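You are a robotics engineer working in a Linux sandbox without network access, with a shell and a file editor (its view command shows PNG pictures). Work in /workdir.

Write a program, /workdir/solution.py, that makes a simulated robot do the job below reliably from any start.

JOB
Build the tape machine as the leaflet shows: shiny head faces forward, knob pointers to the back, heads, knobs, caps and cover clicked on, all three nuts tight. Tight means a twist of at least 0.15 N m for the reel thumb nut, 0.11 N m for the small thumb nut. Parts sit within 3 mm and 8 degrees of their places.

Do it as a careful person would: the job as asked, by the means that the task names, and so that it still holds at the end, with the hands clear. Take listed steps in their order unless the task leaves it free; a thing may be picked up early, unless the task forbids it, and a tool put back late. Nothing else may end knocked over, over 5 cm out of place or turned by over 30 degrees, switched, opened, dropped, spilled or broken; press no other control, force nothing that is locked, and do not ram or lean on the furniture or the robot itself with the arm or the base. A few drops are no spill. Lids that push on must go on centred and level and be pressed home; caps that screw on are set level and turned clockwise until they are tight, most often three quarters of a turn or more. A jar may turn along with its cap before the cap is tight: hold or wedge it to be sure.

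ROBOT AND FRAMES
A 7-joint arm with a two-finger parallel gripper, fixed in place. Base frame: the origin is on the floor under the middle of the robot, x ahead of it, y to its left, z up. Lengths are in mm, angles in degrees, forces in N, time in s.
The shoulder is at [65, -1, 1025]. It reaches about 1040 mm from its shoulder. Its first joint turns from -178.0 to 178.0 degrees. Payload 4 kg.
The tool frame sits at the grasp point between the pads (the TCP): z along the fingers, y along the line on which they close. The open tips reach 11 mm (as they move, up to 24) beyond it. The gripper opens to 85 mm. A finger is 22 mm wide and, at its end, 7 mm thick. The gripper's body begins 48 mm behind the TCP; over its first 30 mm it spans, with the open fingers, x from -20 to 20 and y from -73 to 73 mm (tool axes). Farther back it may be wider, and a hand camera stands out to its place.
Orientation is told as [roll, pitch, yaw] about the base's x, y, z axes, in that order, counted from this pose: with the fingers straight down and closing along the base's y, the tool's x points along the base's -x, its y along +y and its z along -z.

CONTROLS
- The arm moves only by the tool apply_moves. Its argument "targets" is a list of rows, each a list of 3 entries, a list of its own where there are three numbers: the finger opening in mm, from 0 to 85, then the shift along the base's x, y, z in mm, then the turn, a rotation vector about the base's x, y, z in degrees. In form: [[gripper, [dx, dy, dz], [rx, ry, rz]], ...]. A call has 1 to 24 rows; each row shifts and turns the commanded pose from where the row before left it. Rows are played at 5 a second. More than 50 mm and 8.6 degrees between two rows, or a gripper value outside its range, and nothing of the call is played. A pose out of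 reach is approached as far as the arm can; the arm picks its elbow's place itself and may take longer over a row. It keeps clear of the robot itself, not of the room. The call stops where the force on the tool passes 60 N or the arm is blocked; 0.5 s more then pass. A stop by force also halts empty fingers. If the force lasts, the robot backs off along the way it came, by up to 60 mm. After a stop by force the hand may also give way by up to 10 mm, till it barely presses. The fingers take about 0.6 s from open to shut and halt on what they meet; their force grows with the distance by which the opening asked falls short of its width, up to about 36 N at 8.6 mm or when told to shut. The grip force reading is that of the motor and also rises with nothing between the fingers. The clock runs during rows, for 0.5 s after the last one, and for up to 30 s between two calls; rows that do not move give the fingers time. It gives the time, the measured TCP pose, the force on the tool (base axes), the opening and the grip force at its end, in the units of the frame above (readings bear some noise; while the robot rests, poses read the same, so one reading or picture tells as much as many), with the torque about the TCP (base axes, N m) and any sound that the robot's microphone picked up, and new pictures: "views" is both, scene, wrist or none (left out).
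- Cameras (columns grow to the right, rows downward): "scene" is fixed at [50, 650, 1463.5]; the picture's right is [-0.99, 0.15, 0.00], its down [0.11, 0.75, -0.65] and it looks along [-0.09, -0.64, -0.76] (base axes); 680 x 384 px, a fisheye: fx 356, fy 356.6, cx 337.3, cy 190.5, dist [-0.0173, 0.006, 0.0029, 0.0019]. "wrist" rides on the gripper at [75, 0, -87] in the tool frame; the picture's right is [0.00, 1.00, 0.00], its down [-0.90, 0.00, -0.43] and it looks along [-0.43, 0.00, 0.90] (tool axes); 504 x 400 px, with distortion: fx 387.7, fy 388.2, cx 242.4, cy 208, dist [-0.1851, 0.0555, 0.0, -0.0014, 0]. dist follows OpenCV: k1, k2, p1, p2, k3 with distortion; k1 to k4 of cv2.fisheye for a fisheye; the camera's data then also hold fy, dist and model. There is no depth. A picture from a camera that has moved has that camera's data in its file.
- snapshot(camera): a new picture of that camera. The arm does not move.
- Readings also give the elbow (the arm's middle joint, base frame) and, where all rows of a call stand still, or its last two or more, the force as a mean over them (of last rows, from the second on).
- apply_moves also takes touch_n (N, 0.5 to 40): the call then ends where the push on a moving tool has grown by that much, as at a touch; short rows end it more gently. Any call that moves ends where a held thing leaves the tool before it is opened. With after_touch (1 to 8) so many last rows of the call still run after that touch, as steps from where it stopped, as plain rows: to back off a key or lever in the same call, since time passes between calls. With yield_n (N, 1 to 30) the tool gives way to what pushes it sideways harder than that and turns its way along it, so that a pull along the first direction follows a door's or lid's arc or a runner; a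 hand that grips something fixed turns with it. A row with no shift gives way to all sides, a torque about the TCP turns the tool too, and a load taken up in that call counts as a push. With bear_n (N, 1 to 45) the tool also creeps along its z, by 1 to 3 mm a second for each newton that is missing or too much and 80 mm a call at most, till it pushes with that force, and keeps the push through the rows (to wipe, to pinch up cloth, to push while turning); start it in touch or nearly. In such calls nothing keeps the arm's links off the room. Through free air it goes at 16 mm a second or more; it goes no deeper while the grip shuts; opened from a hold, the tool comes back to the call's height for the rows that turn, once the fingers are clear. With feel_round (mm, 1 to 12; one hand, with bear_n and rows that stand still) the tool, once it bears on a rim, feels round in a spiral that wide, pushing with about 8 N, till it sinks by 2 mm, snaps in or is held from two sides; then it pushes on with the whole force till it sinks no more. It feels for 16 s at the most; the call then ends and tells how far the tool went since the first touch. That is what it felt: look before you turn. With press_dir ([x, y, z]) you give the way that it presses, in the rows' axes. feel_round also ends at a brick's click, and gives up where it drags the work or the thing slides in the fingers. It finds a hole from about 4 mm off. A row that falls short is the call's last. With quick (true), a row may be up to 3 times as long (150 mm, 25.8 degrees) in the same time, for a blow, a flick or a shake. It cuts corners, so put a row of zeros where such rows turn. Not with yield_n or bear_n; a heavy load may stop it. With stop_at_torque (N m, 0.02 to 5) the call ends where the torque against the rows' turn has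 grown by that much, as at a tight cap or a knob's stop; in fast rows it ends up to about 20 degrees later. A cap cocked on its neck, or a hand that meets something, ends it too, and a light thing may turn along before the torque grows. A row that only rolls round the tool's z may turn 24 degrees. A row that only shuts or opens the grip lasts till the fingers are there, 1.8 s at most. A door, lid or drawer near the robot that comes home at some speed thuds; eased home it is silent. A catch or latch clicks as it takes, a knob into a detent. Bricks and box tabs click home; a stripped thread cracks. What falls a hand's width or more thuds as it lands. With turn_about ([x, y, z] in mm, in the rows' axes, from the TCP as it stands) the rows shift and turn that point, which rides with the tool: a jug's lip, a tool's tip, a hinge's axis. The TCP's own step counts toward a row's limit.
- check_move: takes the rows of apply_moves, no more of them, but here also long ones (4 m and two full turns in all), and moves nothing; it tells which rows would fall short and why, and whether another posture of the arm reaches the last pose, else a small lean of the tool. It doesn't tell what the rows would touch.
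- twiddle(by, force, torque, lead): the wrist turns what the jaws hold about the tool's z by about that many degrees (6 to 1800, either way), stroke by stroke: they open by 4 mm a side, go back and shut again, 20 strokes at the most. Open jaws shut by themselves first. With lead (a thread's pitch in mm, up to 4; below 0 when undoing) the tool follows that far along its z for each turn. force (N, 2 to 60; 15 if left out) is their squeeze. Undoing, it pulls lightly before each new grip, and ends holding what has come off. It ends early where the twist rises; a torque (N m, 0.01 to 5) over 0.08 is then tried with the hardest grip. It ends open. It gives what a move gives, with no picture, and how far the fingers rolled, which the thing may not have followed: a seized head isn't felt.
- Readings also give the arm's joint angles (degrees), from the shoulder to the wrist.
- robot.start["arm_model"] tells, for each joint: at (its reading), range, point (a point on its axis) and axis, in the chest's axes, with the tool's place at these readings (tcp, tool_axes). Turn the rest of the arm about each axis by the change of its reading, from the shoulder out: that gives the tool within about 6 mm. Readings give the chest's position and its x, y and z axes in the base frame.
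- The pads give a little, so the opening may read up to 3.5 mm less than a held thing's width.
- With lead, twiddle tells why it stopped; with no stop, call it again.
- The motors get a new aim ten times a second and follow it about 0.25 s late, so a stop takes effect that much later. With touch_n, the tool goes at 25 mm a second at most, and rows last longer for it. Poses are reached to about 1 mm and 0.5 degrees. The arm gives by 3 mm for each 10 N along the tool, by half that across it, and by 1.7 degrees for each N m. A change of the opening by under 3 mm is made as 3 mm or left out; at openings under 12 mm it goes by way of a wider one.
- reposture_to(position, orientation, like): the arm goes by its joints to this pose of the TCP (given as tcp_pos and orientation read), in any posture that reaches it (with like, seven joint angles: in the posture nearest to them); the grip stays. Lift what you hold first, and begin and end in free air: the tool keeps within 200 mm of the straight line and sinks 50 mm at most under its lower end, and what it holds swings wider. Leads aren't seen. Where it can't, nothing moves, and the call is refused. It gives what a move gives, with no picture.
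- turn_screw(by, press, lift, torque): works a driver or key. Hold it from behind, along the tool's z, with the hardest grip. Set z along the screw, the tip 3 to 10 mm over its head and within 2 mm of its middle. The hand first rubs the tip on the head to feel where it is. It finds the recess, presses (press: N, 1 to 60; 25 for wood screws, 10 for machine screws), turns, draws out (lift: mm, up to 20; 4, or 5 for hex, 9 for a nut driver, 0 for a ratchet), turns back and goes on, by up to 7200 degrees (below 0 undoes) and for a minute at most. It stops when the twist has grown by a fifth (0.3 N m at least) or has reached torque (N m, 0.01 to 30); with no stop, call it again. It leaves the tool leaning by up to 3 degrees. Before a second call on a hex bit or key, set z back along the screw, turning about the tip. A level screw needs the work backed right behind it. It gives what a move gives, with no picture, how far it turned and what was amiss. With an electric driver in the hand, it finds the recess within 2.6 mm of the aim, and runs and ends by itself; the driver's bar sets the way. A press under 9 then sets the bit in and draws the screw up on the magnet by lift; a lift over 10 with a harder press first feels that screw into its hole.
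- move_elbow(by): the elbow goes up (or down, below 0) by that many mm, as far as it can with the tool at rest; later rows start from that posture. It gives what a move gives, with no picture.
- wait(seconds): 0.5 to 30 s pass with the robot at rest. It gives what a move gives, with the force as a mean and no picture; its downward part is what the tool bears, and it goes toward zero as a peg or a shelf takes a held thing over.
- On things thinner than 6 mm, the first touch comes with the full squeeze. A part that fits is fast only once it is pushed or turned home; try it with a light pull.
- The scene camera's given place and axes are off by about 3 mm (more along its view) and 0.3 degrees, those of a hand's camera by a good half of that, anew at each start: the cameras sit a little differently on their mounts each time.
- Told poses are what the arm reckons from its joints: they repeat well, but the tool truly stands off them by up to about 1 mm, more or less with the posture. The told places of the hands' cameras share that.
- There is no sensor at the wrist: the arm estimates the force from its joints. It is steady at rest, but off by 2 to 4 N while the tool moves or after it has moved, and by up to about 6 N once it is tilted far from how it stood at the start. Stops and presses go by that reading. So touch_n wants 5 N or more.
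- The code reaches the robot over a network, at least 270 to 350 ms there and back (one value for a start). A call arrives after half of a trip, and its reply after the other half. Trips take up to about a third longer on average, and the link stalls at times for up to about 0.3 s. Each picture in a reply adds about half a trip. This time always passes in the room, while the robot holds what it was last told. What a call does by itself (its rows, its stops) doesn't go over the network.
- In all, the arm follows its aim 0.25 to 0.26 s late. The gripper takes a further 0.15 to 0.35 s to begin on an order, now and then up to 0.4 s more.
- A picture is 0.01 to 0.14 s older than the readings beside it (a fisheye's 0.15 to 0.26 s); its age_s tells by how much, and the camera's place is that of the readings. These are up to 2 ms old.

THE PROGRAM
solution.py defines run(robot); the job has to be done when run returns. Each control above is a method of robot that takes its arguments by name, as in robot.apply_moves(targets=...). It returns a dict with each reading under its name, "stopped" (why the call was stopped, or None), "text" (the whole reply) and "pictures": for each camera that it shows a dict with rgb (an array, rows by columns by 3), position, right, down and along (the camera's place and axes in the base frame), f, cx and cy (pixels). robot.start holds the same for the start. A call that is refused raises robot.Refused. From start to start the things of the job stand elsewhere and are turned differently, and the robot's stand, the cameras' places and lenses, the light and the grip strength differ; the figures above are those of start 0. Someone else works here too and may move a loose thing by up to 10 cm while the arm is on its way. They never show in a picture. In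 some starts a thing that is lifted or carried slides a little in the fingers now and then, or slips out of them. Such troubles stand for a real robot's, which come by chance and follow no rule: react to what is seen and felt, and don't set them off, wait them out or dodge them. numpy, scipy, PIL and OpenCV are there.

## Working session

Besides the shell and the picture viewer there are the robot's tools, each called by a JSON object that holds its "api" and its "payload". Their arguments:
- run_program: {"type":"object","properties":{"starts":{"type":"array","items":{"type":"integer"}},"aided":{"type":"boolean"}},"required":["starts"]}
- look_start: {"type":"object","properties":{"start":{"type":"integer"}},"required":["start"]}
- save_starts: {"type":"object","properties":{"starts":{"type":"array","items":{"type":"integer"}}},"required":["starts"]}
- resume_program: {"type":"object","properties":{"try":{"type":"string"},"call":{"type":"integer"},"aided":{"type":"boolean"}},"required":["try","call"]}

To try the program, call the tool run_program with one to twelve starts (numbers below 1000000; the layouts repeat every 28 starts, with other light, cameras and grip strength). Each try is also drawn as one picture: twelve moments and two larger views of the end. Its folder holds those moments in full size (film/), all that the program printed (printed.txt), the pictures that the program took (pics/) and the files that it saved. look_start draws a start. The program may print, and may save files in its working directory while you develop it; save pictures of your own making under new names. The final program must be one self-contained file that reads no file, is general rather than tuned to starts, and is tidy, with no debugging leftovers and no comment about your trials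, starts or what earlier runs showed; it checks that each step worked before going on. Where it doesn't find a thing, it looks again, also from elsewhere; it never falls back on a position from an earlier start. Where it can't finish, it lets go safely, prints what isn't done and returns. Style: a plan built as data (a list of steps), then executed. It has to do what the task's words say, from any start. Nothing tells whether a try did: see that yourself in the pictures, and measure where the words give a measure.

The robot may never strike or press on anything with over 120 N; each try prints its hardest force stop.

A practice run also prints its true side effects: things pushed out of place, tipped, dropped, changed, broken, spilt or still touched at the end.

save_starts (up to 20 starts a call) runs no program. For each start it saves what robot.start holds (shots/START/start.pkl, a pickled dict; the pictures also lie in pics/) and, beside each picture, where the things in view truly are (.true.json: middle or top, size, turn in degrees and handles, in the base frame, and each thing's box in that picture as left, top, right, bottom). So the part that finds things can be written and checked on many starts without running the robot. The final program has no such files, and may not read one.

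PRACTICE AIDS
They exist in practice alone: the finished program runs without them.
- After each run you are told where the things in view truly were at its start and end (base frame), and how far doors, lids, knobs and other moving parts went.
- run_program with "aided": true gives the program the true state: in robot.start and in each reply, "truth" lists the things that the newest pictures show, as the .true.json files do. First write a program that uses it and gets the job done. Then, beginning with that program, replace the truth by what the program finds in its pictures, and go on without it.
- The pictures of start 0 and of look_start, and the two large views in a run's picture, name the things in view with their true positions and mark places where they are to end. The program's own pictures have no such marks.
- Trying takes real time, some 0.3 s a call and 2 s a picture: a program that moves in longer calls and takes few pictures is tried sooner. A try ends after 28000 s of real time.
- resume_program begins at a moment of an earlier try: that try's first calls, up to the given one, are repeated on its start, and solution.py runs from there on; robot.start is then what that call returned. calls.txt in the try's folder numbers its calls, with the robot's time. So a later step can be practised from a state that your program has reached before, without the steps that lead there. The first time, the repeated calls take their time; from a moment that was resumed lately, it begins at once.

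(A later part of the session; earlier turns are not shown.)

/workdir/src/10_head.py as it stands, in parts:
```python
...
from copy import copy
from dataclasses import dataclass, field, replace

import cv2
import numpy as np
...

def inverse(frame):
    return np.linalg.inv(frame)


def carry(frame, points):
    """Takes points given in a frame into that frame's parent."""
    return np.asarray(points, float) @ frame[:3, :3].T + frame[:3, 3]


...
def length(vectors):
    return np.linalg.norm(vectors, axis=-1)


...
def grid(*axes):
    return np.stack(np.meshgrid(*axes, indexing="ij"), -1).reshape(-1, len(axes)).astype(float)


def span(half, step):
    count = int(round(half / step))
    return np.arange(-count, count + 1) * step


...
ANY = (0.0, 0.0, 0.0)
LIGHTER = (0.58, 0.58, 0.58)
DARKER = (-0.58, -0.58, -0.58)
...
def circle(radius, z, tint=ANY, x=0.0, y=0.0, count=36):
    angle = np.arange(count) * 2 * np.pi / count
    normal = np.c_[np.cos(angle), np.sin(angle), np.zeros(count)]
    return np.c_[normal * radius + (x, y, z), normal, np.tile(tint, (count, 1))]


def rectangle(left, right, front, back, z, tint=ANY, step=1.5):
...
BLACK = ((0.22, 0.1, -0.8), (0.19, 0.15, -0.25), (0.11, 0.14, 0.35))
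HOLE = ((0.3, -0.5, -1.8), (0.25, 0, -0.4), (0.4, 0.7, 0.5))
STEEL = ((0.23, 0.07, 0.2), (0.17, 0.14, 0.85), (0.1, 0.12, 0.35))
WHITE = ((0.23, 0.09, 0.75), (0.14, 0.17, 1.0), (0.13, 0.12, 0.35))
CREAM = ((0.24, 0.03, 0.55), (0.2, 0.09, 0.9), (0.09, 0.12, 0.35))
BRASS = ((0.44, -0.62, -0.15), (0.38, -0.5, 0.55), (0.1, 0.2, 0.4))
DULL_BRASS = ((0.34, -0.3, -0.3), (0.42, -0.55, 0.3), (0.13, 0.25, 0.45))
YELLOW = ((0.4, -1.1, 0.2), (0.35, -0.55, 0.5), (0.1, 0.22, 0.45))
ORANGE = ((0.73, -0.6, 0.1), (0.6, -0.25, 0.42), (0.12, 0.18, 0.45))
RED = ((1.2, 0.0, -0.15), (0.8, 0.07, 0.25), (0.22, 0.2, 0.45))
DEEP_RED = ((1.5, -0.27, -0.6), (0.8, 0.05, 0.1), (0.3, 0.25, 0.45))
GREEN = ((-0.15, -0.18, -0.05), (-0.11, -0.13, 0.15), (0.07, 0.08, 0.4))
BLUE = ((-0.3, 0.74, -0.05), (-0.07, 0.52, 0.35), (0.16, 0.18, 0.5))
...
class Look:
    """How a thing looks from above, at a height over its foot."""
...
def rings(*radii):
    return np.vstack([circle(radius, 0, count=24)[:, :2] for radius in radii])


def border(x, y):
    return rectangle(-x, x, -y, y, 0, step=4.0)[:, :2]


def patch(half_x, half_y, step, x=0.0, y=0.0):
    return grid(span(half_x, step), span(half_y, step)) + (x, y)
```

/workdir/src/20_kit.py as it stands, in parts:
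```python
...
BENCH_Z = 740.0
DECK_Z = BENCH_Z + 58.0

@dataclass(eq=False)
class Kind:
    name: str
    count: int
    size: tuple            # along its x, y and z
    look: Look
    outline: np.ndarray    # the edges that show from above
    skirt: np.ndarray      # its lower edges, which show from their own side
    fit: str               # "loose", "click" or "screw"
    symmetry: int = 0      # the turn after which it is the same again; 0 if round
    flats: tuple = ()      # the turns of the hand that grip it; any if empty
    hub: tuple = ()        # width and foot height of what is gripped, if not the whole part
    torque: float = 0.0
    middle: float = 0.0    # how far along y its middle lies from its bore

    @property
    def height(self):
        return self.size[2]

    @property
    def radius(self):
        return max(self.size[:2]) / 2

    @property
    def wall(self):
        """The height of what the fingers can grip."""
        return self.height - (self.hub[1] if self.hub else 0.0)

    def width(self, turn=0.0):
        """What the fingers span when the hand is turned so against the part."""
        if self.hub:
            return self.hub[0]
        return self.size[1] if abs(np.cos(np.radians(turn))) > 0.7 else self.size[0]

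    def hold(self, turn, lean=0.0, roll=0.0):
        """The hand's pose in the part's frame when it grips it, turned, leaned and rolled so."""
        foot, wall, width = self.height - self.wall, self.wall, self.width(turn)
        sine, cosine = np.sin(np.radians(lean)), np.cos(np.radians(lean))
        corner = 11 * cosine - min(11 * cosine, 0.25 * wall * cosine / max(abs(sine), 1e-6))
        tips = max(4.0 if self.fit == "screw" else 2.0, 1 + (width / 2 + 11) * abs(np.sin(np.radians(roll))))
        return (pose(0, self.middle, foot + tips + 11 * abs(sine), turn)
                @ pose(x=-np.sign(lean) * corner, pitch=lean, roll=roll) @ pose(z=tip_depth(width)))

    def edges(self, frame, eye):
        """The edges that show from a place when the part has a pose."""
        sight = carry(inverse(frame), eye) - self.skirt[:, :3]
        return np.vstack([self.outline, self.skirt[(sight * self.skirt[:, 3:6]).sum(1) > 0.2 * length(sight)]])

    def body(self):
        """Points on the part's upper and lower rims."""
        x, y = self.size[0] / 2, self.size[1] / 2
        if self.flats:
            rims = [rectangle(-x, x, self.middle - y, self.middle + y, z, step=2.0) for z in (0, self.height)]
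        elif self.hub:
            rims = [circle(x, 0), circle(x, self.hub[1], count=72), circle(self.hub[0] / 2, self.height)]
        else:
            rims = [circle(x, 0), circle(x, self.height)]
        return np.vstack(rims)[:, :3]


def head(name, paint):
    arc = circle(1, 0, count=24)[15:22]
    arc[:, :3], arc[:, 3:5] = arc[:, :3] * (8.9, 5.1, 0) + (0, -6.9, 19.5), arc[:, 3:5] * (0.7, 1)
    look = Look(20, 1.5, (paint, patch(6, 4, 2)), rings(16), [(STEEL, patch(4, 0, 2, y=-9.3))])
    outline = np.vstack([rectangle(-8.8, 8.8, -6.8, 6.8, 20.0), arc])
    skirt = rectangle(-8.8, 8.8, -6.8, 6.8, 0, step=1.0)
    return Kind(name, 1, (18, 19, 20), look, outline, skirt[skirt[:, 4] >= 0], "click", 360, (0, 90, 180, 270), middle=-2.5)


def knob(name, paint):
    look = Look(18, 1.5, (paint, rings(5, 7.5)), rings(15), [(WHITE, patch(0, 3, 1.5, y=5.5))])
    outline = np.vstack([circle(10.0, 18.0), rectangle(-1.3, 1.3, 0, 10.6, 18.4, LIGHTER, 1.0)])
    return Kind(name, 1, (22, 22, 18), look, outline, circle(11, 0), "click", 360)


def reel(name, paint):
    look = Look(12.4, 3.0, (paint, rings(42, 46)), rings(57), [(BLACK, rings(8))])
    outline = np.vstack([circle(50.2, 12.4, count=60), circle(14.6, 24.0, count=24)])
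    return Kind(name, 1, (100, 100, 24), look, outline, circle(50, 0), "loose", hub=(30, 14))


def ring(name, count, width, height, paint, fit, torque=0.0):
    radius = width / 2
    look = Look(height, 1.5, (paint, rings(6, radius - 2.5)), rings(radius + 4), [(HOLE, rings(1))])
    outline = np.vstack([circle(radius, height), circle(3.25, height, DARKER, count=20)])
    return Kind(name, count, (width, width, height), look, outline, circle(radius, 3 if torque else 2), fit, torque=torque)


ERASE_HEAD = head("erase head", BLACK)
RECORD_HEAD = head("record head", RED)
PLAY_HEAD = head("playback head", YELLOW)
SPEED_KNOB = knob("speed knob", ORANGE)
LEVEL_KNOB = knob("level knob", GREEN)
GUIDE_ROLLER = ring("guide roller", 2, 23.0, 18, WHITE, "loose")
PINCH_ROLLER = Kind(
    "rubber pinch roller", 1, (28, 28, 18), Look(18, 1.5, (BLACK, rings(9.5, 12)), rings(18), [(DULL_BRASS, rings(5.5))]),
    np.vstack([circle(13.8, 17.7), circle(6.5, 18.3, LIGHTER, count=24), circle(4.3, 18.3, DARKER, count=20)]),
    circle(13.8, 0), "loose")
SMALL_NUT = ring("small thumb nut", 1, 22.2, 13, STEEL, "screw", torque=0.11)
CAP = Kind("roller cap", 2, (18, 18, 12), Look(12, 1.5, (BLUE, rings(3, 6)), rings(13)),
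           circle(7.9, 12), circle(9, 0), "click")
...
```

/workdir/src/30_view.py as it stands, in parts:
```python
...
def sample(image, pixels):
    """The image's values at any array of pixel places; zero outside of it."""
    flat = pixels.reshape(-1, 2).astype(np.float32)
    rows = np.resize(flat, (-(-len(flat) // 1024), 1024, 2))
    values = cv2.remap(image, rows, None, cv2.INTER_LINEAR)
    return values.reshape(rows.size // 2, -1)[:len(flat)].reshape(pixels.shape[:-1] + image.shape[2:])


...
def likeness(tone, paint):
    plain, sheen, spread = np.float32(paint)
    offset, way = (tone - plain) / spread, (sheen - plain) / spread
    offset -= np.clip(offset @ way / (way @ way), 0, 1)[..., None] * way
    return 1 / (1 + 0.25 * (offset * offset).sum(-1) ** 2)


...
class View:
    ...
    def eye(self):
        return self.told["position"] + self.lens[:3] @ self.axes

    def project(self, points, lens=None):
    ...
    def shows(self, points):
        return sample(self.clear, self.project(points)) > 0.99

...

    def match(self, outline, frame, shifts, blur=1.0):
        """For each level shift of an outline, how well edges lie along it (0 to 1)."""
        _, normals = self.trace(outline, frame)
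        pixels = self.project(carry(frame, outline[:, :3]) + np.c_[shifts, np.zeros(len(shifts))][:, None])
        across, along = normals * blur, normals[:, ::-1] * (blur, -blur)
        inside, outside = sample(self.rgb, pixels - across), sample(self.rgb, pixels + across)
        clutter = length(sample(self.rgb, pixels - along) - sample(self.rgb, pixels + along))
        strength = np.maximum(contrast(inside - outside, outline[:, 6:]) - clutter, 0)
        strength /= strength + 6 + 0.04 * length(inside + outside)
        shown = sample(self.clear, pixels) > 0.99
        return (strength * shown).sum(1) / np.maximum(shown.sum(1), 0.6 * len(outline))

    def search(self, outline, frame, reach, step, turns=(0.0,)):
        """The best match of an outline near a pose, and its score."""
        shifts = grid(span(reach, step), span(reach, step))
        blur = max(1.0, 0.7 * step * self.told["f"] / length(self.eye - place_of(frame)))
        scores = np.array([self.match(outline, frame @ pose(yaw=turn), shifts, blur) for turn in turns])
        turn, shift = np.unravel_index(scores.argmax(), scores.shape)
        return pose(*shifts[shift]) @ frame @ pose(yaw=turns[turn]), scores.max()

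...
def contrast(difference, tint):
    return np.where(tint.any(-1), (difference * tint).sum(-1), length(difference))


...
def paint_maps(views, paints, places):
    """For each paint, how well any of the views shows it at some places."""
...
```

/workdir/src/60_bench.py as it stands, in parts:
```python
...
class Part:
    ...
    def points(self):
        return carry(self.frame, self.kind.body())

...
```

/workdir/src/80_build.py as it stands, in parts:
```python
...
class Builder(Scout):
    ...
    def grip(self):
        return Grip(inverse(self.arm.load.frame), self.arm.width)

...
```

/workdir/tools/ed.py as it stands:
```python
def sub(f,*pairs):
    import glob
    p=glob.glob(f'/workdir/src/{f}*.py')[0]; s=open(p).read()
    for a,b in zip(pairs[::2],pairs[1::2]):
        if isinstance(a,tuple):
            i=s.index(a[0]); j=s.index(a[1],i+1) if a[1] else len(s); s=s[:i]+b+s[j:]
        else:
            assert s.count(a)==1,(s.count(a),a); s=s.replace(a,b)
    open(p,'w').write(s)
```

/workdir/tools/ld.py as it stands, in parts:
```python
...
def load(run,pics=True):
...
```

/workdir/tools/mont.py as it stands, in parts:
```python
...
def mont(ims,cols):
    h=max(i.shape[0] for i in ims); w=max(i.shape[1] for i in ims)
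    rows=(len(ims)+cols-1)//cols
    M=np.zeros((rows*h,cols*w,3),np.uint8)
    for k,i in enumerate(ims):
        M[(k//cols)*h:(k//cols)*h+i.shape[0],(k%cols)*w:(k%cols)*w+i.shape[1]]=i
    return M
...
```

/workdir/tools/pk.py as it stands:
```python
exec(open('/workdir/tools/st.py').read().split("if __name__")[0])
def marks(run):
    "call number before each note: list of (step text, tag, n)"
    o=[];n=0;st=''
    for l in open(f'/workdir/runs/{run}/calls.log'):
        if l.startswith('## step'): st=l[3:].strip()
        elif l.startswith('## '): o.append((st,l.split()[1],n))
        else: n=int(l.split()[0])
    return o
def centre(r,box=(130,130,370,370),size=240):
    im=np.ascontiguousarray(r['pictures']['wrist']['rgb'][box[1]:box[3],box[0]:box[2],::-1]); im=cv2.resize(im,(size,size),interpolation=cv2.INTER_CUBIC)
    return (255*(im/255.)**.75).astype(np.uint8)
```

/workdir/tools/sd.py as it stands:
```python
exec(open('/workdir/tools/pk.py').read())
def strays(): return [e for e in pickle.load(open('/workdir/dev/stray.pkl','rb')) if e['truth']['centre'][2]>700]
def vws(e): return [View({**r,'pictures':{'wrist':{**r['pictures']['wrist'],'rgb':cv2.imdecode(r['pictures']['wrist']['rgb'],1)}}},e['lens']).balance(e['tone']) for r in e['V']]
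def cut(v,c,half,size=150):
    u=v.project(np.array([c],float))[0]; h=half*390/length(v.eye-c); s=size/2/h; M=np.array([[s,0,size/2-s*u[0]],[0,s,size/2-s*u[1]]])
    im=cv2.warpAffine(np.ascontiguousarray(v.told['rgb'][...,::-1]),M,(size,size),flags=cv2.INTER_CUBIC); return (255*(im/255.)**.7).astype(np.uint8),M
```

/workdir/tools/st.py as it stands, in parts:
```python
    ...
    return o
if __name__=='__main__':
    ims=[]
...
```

View /workdir/v/a.png

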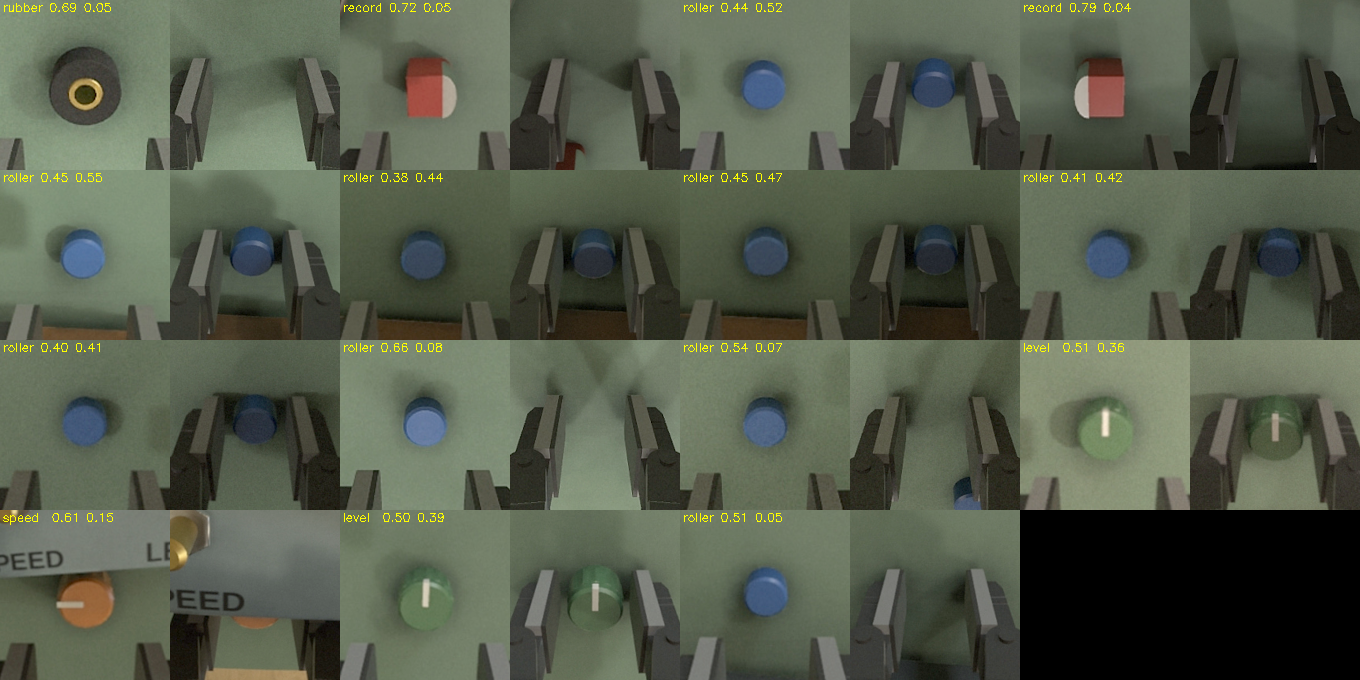

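```bash
cd /workdir; cp -r src src_017; grep -h '^## deck' runs/01[78]*/calls.log | sed 's/.*\] //' | sort -k2 -n | head -5 | tr '\n' ';'; echo; grep -h '^## deck' runs/01[78]*/calls.log | sed 's/.*\] //' | sort -k1 -n | head -5 | tr '\n' ';'; echo
cat > /tmp/ed1.py <<'E'
exec(open('/workdir/tools/ed.py').read())
sub('10',
'from dataclasses import dataclass, field, replace\n','from dataclasses import dataclass, field, replace\nfrom functools import cached_property\n',
'''def inverse(frame):''','''def tilt_of(frame):
    return np.degrees(np.arccos(np.clip(frame[2, 2], -1, 1)))


def inverse(frame):''',
'''    return grid(span(half_x, step), span(half_y, step)) + (x, y)
''','''    return grid(span(half_x, step), span(half_y, step)) + (x, y)


def spaced(start, end, step):
    count = max(1, round(length(np.atleast_1d(end - start)) / step))
    return np.linspace(start, end, 2 * count + 1)[1::2]


def prism(corners, low, high, step):
    """A prism's ridges. Each row has a place, a tangent, the normals of the faces that meet there, and a tint."""
    ends = np.roll(corners, -1, 0)
    tangents = np.c_[(ends - corners) / length(ends - corners)[:, None], np.zeros(len(ends))]
    normals = np.cross(tangents, (0, 0, 1))
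    rows = []
    for start, end, tangent, normal, before in zip(corners, ends, tangents, normals, np.roll(normals, 1, 0)):
        rows += [(*point, z, *tangent, *normal, 0, 0, up, *ANY)
                 for point in spaced(start, end, step) for z, up in ((low, -1), (high, 1))]
        rows += [(*start, z, 0, 0, 1, *normal, *before, *ANY) for z in spaced(low, high, step)]
    return np.array(rows)


def drawn(outline, normal):
    """An outline on a flat face, as ridges that have only the one normal."""
    return np.c_[outline[:, :3], np.cross(normal, outline[:, 3:6]),
                 np.tile((*normal, 0, 0, 0), (len(outline), 1)), outline[:, 6:]]


def spots(points, z, up):
    """Points on a level face, each with that face's normal."""
    return np.c_[points, np.tile((z, 0, 0, up), (len(points), 1))]


@dataclass
class Solid:
    """How a thing looks from any side."""
    ridges: np.ndarray
    skin: list       # paints with the spots that show them
    details: list    # the same for what tells its sides apart, each with a weight; below 0 for a paint that is absent


def solid(corners, heights, paints, inside, top=(), bottom=(), details=()):
    """A prism with paints on its top, wall and bottom, seen at the points inside, and with outlines on its ends."""
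    low, high = heights
    ridges = prism(corners, low, high, 3.0 if np.abs(corners).max() < 20 else 6.0)
    wall = ridges[ridges[:, 8 + 3] == -1]
    wall = np.c_[wall[:, :2], low + (high - low) * np.resize((0.3, 0.7, 0.5), len(wall)), wall[:, 6:9]]
    marks = [drawn(outline, (0, 0, up)) for outlines, up in ((top, 1), (bottom, -1)) for outline in outlines]
    return Solid(np.vstack([ridges] + marks), list(zip(paints, (spots(inside, high, 1), wall, spots(inside, low, -1)))),
                 list(details))


def disc(radius, count=20):
    return circle(radius, 0, count=count)[:, :2]


def bore(radius, z, x=0.0):
    return circle(radius, z, DARKER, x, count=12)


def hole(z, up):
    return HOLE, spots(disc(1, 4), z, up), 1
'''.replace('8 + 3','11'))
sub('20',
('''    outline: np.ndarray    # the edges''','''    def width('''),'''    outline: np.ndarray    # the edges that show from above
    skirt: np.ndarray      # its lower edges, which show from their own side
    solid: Solid
    fit: str               # "loose", "click" or "screw"
    catch: float = 2.5     # no higher than this over its seat, it has found its post
    symmetry: int = 0      # the turn after which it is the same again; 0 if round
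    flats: tuple = ()      # the turns of the hand that grip it; any if empty
    hub: tuple = ()        # width and foot height of what is gripped, if not the whole part
    torque: float = 0.0
    middle: float = 0.0    # how far along y its middle lies from its bore
    either_way: bool = False    # whether it is the same upside down

    @property
    def height(self):
        return self.size[2]

    @property
    def radius(self):
        return max(self.size[:2]) / 2

    @property
    def centre(self):
        return np.array([0, self.middle, self.height / 2])

    @property
    def wall(self):
        """The height of what the fingers can grip."""
        return self.height - (self.hub[1] if self.hub else 0.0)

    @cached_property
    def body(self):
        """Points all over the part."""
        return np.vstack([self.solid.ridges[:, :3], self.solid.skin[0][1][:, :3]])

''',
('''    def body(self):
        """Points on the part's upper''','''@dataclass(eq=False)
class Step'''),'''
def head(name, paint):
    arc = circle(1, 0, count=24)[15:22]
    arc[:, :3], arc[:, 3:5] = arc[:, :3] * (8.9, 5.1, 0) + (0, -6.9, 19.5), arc[:, 3:5] * (0.7, 1)
    look = Look(20, 1.5, (paint, patch(6, 4, 2)), rings(16), [(STEEL, patch(4, 0, 2, y=-9.3))])
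    outline = np.vstack([rectangle(-8.8, 8.8, -6.8, 6.8, 20.0), arc])
    skirt = rectangle(-8.8, 8.8, -6.8, 6.8, 0, step=1.0)
    corners = np.array([(9, -7), (9, 7), (-9, 7), (-9, -7), (-6.5, -10.4), (-2.4, -11.8), (2.4, -11.8), (6.5, -10.4)])
    front = np.array([(x, x * x / 24 - 12, z, x / 10, -0.85, 0) for x, z in grid((-6, 0, 6), (8, 12, 16))])
    shape = solid(corners, (0, 20), [paint] * 3, patch(6, 4, 4)[[0, 2, 5, 9, 12, 14]],
                  [rectangle(-9, 9, -7, 7, 20, step=2.5)[:6]], [rectangle(-4.2, 4.2, -1.6, 1.6, 0, DARKER, 1.2)],
                  [(STEEL, spots(look.marks[0][1], 20, 1), 1), hole(0, -1), (paint, front, -1)])
    shape.skin[1] = paint, shape.skin[1][1][shape.skin[1][1][:, 1] > -7]
    seams = [(9 * side, -7, z, 0, 0, 1, side, 0, 0, 0, 0, 0, *ANY) for side, z in grid((-1, 1), (6, 9, 12, 15, 18))]
    seams += [(x, x * x / 24 - 12, 4, 1, 0, 0, 0, -1, 0, 0, 0, 0, *ANY) for x in (-5, -2, 2, 5)]
    shape.ridges = np.vstack([shape.ridges, seams])
    return Kind(name, 1, (18, 19, 20), look, outline, skirt[skirt[:, 4] >= 0], shape, "click", 7.1, 360,
                (0, 90, 180, 270), middle=-2.5)


def knob(name, paint):
    look = Look(18, 1.5, (paint, rings(5, 7.5)), rings(15), [(WHITE, patch(0, 3, 1.5, y=5.5))])
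    pointer = rectangle(-1.3, 1.3, 0, 10.6, 18.4, LIGHTER, 1.0)
    shape = solid(disc(10.8), (0, 18), [paint] * 3, disc(7, 10), [pointer[::2]], [bore(3, 0)],
                  [(WHITE, spots(look.marks[0][1], 18, 1), 1), hole(0, -1)])
    return Kind(name, 1, (22, 22, 18), look, np.vstack([circle(10.0, 18.0), pointer]), circle(11, 0), shape,
                "click", 6.0, 360)


def reel(name, paint):
    look = Look(12.4, 3.0, (paint, rings(42, 46)), rings(57), [(BLACK, rings(8))])
    outline = np.vstack([circle(50.2, 12.4, count=60), circle(14.6, 24.0, count=24)])
    shape = solid(disc(50, 36), (0, 12.4), [paint] * 3, np.vstack([disc(22, 12), disc(33, 16), disc(44, 20)]),
                  [circle(14.8, 24, count=16)], [bore(4.2, 0)], [(BLACK, spots(disc(9, 8), 24, 1), 1)])
    return Kind(name, 1, (100, 100, 24), look, outline, circle(50, 0), shape, "loose", hub=(30, 14))


def ring(name, count, width, height, paint, torque=0.0):
    """A roller or, with a torque, a nut; a nut has a collar under it."""
    radius = width / 2
    look = Look(height, 1.5, (paint, rings(6, radius - 2.5)), rings(radius + 4), [(HOLE, rings(1))])
    outline = np.vstack([circle(radius, height), circle(3.25, height, DARKER, count=20)])
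    collar = [circle(0.66 * radius, 0, count=16)] if torque else []
    shape = solid(disc(radius), (3 if torque else 0, height), [paint] * 3, disc(radius - 3, 10),
                  [bore(3.2, height)], [bore(3.2, 0)] + collar, [hole(height, 1), hole(0, -1)])
    kind = Kind(name, count, (width, width, height), look, outline, circle(radius, 3 if torque else 2), shape, "loose")
    return replace(kind, fit="screw", catch=8.4, torque=torque) if torque else replace(kind, either_way=True)


ERASE_HEAD = head("erase head", BLACK)
RECORD_HEAD = head("record head", RED)
PLAY_HEAD = head("playback head", YELLOW)
SPEED_KNOB = knob("speed knob", ORANGE)
LEVEL_KNOB = knob("level knob", GREEN)
GUIDE_ROLLER = ring("guide roller", 2, 23.0, 18, WHITE)
PINCH_ROLLER = Kind(
    "rubber pinch roller", 1, (28, 28, 18),
    Look(18, 1.5, (BLACK, rings(9.5, 12)), rings(18), [(DULL_BRASS, rings(5.5))]),
    np.vstack([circle(13.8, 17.7), circle(6.5, 18.3, LIGHTER, count=24), circle(4.3, 18.3, DARKER, count=20)]),
    circle(13.8, 0),
    solid(disc(14), (0, 18), [BLACK] * 3, disc(10.5, 10), *([circle(6.5, z, LIGHTER, count=12)] for z in (18, 0)),
          [(DULL_BRASS, spots(disc(5.5, 8), z, up), 1) for z, up in ((18, 1), (0, -1))]),
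    "loose", either_way=True)
SMALL_NUT = ring("small thumb nut", 1, 22.2, 13, STEEL, torque=0.11)
CAP = Kind(
    "roller cap", 2, (18, 18, 12), Look(12, 1.5, (BLUE, rings(3, 6)), rings(13)), circle(7.9, 12), circle(9, 0),
    solid(disc(9), (0, 12), [BLUE] * 3, disc(6, 10), [], [bore(3, 0)],
          [(BLUE, spots(disc(1, 4), 12, 1), 1), hole(0, -1)]),
    "click", 4.5)
COVER = Kind(
    "head cover", 1, (142, 28, 10), Look(10, 3.0, (CREAM, border(68, 10)), border(78, 21)),
    np.vstack([rectangle(-71, 71, -14, 14, 10, LIGHTER, 4.0)]
              + [circle(3.3, 10, DARKER, x, count=16) for x in (-62, 62)]),
    rectangle(-71, 71, -14, 14, 0, step=4.0),
    solid(np.array([(71.0, -14), (71, 14), (-71, 14), (-71, -14)]), (0, 10), [CREAM] * 3, grid(span(63, 14), (-9, 9)),
          [bore(3.3, 10, -62), bore(3.3, 10, 62), rectangle(-53, 53, -3.4, 3.4, 10, step=6.0)],
          [bore(3.3, 0, -62), bore(3.3, 0, 62)]),
    "click", 4.5, 180, (0, 180))
PLATTER = Kind(
    "reel platter", 2, (56, 56, 10), Look(10, 2.0, (BLACK, rings(10, 17, 23)), rings(33)),
    np.vstack([circle(26.3, 9.6, DARKER, count=48), circle(4.2, 9.6, count=16)]), circle(27.6, 0),
    solid(disc(28, 28), (0, 9), [BLACK, STEEL, STEEL], np.vstack([disc(12, 6), disc(22, 12)]),
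          [circle(4.2, 10, count=12), circle(26.2, 10, DARKER, count=28)], [bore(4.2, 0)]),
    "loose")
FULL_REEL = reel("full reel", DEEP_RED)
EMPTY_REEL = reel("empty reel", STEEL)
REEL_NUT = ring("reel thumb nut", 2, 26.4, 15, BRASS, torque=0.15)
TWINS = {GUIDE_ROLLER: SMALL_NUT, SMALL_NUT: GUIDE_ROLLER}     # these differ in little but their height


''')
E
python3 /tmp/ed1.py
cat > src/40_fallen.py <<'E'


# ---------------------------------------------------------------- parts that lie any way up

QUARTER_TURNS = Rotation.create_group("O")


class Likeness:
    """Scores many poses of a part at once against one view, by its ridges and its paints."""

    def __init__(self, view, shape):
        def shown(paint):
            return (likeness(view.tone, (*paint[:2], np.multiply(paint[2], (1.25, 1.25, 2)))) - 0.5) * view.clear

        self.view, self.ridges = view, shape.ridges
        self.skin = [(shown(paint), points) for paint, points in shape.skin]
        self.details = [(shown(paint) * weight, points) for paint, points, weight in shape.details]

    def facing(self, frames, places, normals):
        """For each pose and place, the cosine between its normal and the way to the camera."""
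        eyes = np.einsum("hji,hj->hi", frames[:, :3, :3], self.view.eye - frames[:, :3, 3])
        return (eyes @ normals.T - (places * normals).sum(1)) / length(eyes)[:, None]

    def pixels(self, frames, places):
        return self.view.project(np.einsum("nij,nj->ni", frames[:, :3, :3], places) + frames[:, :3, 3])

    def of_ridges(self, frames, blur):
        view = self.view
        places, tangents, first, second, tints = np.split(self.ridges, 5, axis=1)
        a, b = self.facing(frames, places, first), self.facing(frames, places, second)
        inner = (a > 0) & (b > 0) & ((first * second).sum(1) < 0.5)
        which, row = np.nonzero(np.where(second.any(1), ((a > 0) != (b > 0)) | inner, a > 0.25))
        pixels = self.pixels(frames[which], places[row])
        along = self.pixels(frames[which], places[row] + 0.1 * tangents[row]) - pixels
        weight = np.minimum(10 * length(along) * length(view.eye - frames[which, :3, 3]) / view.told["f"], 1)
        weight *= sample(view.clear, pixels) * np.where(tints[row].any(1), TUNE['mark'], 1)
        strength = view.strength(pixels, along[:, ::-1] * (-blur, blur) / (length(along)[:, None] + 1e-9), tints[row])
        evidence = (strength - np.where(inner[which, row], TUNE['inner'], TUNE['outer'])) * weight
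        return 2.5 * np.bincount(which, evidence, len(frames)) / (second[:, 2] != 0).sum()

    def of_paints(self, frames, patches):
        """How well some paints show, and how much of them faces the camera."""
        total, weight = np.zeros((2, len(frames)))
        for shown, points in patches:
            cosines = self.facing(frames, points[:, :3], points[:, 3:])
            which, row = np.nonzero(cosines > 0.15)
            if len(which):
                share = cosines[which, row] / len(points)
                seen = sample(shown, self.pixels(frames[which], points[row, :3]))
                total += np.bincount(which, share * seen, len(frames))
                weight += np.bincount(which, share, len(frames))
        return total, weight

    def of(self, frames, blur):
        skin, weight = self.of_paints(frames, self.skin)
        return (self.of_ridges(frames, blur) + TUNE['skin'] * skin / (weight + 1e-3)
                + TUNE['detail'] * self.of_paints(frames, self.details)[0])


def lying(views, kind, near, floor, effort=1.0):
    """The pose of a part that lies any way up near a point, on a floor or over it, and its score."""
    chance = np.random.default_rng(0)
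    judges = [Likeness(view, kind.solid) for view in views]
    scale = np.mean([view.told["f"] / length(view.eye - near) for view in views])
    spread = 3 + kind.radius / 6

    def judge(turns, centres, blur):
        """The poses, their centres and their scores; resting on the floor counts for a little."""
        frames = np.tile(np.eye(4), (len(centres), 1, 1))
        frames[:, :3, :3] = turns.as_matrix()
        lowest = floor - (frames[:, 2, :3] @ (kind.body[::3] - kind.centre).T).min(1)
        centres = np.c_[centres[:, :2], np.maximum(centres[:, 2], lowest)]
        frames[:, :3, 3] = centres - frames[:, :3, :3] @ kind.centre
        scores = np.mean([each.of(frames, max(1.0, blur * scale)) for each in judges], 0)
        return frames, centres, scores - TUNE['air'] * np.minimum(centres[:, 2] - lowest, 3) / 3

    def climb(turns, centres, stride):
        """Lets each guess wander uphill in ever smaller steps, and drops the worst on the way."""
        for step in np.geomspace(stride, 0.2, 13):
            brood = max(16, int(800 * effort) // len(centres))
            parent = np.repeat(np.arange(len(centres)), brood)
            size = step * chance.uniform(0.2, 1, (len(parent), 1)) * (np.arange(len(parent)) % brood > 0)[:, None]
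            spin = chance.normal(0, 1.3 / kind.radius, (len(parent), 3))
            spin[chance.random(len(parent)) < 0.3, :2] = 0
            turns = Rotation.from_rotvec(size * spin) * turns[parent]
            frames, centres, scores = judge(
                turns, centres[parent] + size * chance.normal(0, 0.8, (len(parent), 3)), 1.2 * step)
            best = scores.reshape(-1, brood).argmax(1) + np.arange(0, len(parent), brood)
            best = best[np.argsort(-scores[best])][:max(3, int(0.8 * len(best)))]
            turns, centres = turns[best], centres[best]
        return scores[best[0]], frames[best[0]], turns, centres

    count = int(3000 * effort)
    askew = chance.random(count) < 0.4
    angles = np.c_[90 * chance.integers(0, 4, (count, 2)), chance.uniform(0, 360, count)]
    angles[askew, :2] += chance.normal(0, 25, (askew.sum(), 2))
    turns = Rotation.from_euler("zyz", angles, degrees=True)
    centres = near + chance.normal(0, spread, (count, 3))
    centres[~askew, 2] = floor
    _, centres, scores = judge(turns, centres, 0.8 * spread)
    best = np.argsort(-scores)[:int(60 * effort)]
    result = climb(turns[best], centres[best], 0.6 * spread)
    for _ in range(int(2 * effort)):
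        turns, centres = result[2:]
        turned = Rotation.concatenate([turns[0] * QUARTER_TURNS, turns[1] * QUARTER_TURNS])
        result = max(result, climb(turned, np.repeat(centres[:2], 24, 0), 1.5), key=lambda each: each[0])
    return result[1], result[0]


def blotches(views, kind, level, middle, reach):
    """The places at a level where the views agree on a part's colours, each with its score."""
    axis = span(reach, 3.0)
    places = grid(axis + middle[0], axis + middle[1], [level]).reshape(len(axis), len(axis), 3)
    paints = list(dict.fromkeys(paint for paint, _ in kind.solid.skin))
    colour = sum(paint_maps([view], paints, places).max(0) for view in views)
    colour = (colour / np.maximum(sum(view.shows(places) for view in views), 1)) ** 2
    score = cv2.GaussianBlur(colour, (0, 0), kind.radius / 7) - cv2.GaussianBlur(colour, (0, 0), kind.radius / 2.5)
    peaks = (score > 0.03) & (score == cv2.dilate(score, np.ones((int(kind.radius / 1.5) | 1,) * 2)))
    return list(zip(places[peaks], score[peaks]))
E
python3 - <<'E'
exec(open('/workdir/tools/ed.py').read())
sub('30',
('''        across, along = normals * blur, normals[:, ::-1] * (blur, -blur)''','''    def search('''),'''        shown = sample(self.clear, pixels) > 0.99
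        strength = self.strength(pixels, normals * blur, outline[:, 6:])
        return (strength * shown).sum(1) / np.maximum(shown.sum(1), 0.6 * len(outline))

''',
'''    def match(self,''','''    def strength(self, pixels, across, tints):
        """How clear an edge (0 to 1) runs through each of some pixels, square to a step across it."""
        along = across[:, ::-1] * (1, -1)
        inside, outside = sample(self.rgb, pixels - across), sample(self.rgb, pixels + across)
        clutter = length(sample(self.rgb, pixels - along) - sample(self.rgb, pixels + along))
        strength = np.maximum(contrast(inside - outside, tints) - clutter, 0)
        return strength / (strength + 6 + 0.04 * length(inside + outside))

    def match(self,''')
sub('40','QUARTER_TURNS = R',"TUNE = dict(mark=1, inner=0.15, outer=0.3, skin=1.0, detail=0.3, air=0.05)\nQUARTER_TURNS = R")
sub('60','self.kind.body()','self.kind.body')
E
cat > tools/sp.py <<'E'
exec(open('/workdir/tools/sd.py').read())
import time
def overlay(v,k,f,c,size=140):
    im,M=cut(v,c,k.radius*1.2+10,size); R=k.solid.ridges; e=carry(inverse(f),v.eye)-R[:,:3]; a,b=(e*R[:,6:9]).sum(1)>0,(e*R[:,9:12]).sum(1)>0
    for p in v.project(carry(f,R[(a!=b)|(a&b&(R[:,5]==0)),:3]))@M[:,:2].T+M[:,2]: cv2.circle(im,tuple((p*16).astype(int).tolist()),12,(255,0,255),-1,cv2.LINE_AA,4)
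    return im
def trial(j):
    e=D[j]; t=e['truth']; k=BY[t['name']]; c=np.array(t['centre']); V=[v for v in vws(e) if v.shows(c[None]).all()]
    if len(V)<2: return None
    t0=time.process_time(); f,s=lying(V,k,c+np.random.default_rng(j).normal(0,2+k.radius/10,3),DECK_Z if c[2]>795 else BENCH_Z)
    dt=tilt_of(f)-t['tilt']; flip=abs(180-tilt_of(f)-t['tilt'])
    if k.either_way and flip<abs(dt): dt=flip
    d=length(carry(f,k.centre)-c); bad=d>2.5+k.radius/40 or abs(dt)>12
    ims=[overlay(v,k,f,c) for v in V[:2]]; cv2.putText(ims[0],f"{j} {k.name[:6]} {t['tilt']}>{tilt_of(f):.0f}",(2,11),0,.4,(0,255,255),1); cv2.putText(ims[1],f"d{d:.1f} s{s:.2f}",(2,11),0,.4,(0,255,255),1)
    return j,bad,d,dt,s,time.process_time()-t0,ims
if __name__=='__main__':
    from multiprocessing import Pool
    cv2.setNumThreads(0); D=strays() if not os.environ.get('DATA') else pickle.load(open(os.environ['DATA'],'rb')); base=dict(TUNE)
    for setting in sys.argv[1:] or ['']:
        TUNE.update(base)
        for a in filter(None,setting.split(',')): x,y=a.split('='); TUNE[x]=float(y)
        with Pool(2) as P: o=[x for x in P.map(trial,range(len(D)),1) if x]
        g=[x for x in o if not x[1]]
        print(setting,len(o),'bad',len(o)-len(g),[x[0] for x in o if x[1]],'d',np.mean([x[2] for x in g]).round(2),'dt',np.std([x[3] for x in g]).round(1),'score',np.percentile([x[4] for x in g],[0,10,50,100]),'cpu',np.mean([x[5] for x in o]).round(1),flush=True)
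    if len(o)>len(g): cv2.imwrite('/workdir/v/a.png',mont([i for x in o if x[1] for i in x[6]],10))
E
python3 tools/sp.py '' mark=2 mark=2,detail=.6
```

```text
85 0.44;64 0.46;111 0.48;70 0.5;50 0.51;
23 0.72;26 0.66;31 0.68;32 0.71;37 0.7;
 86 bad 3 [28, 37, 40] d 1.18 dt 2.0 score [0.51 0.94 1.38 1.93] cpu 3.4
mark=2 86 bad 4 [20, 28, 37, 40] d 1.17 dt 2.0 score [0.7  1.04 1.51 2.49] cpu 3.3
mark=2,detail=.6 86 bad 5 [20, 28, 37, 40, 50] d 1.16 dt 2.0 score [0.7  1.08 1.55 2.49] cpu 3.5
```

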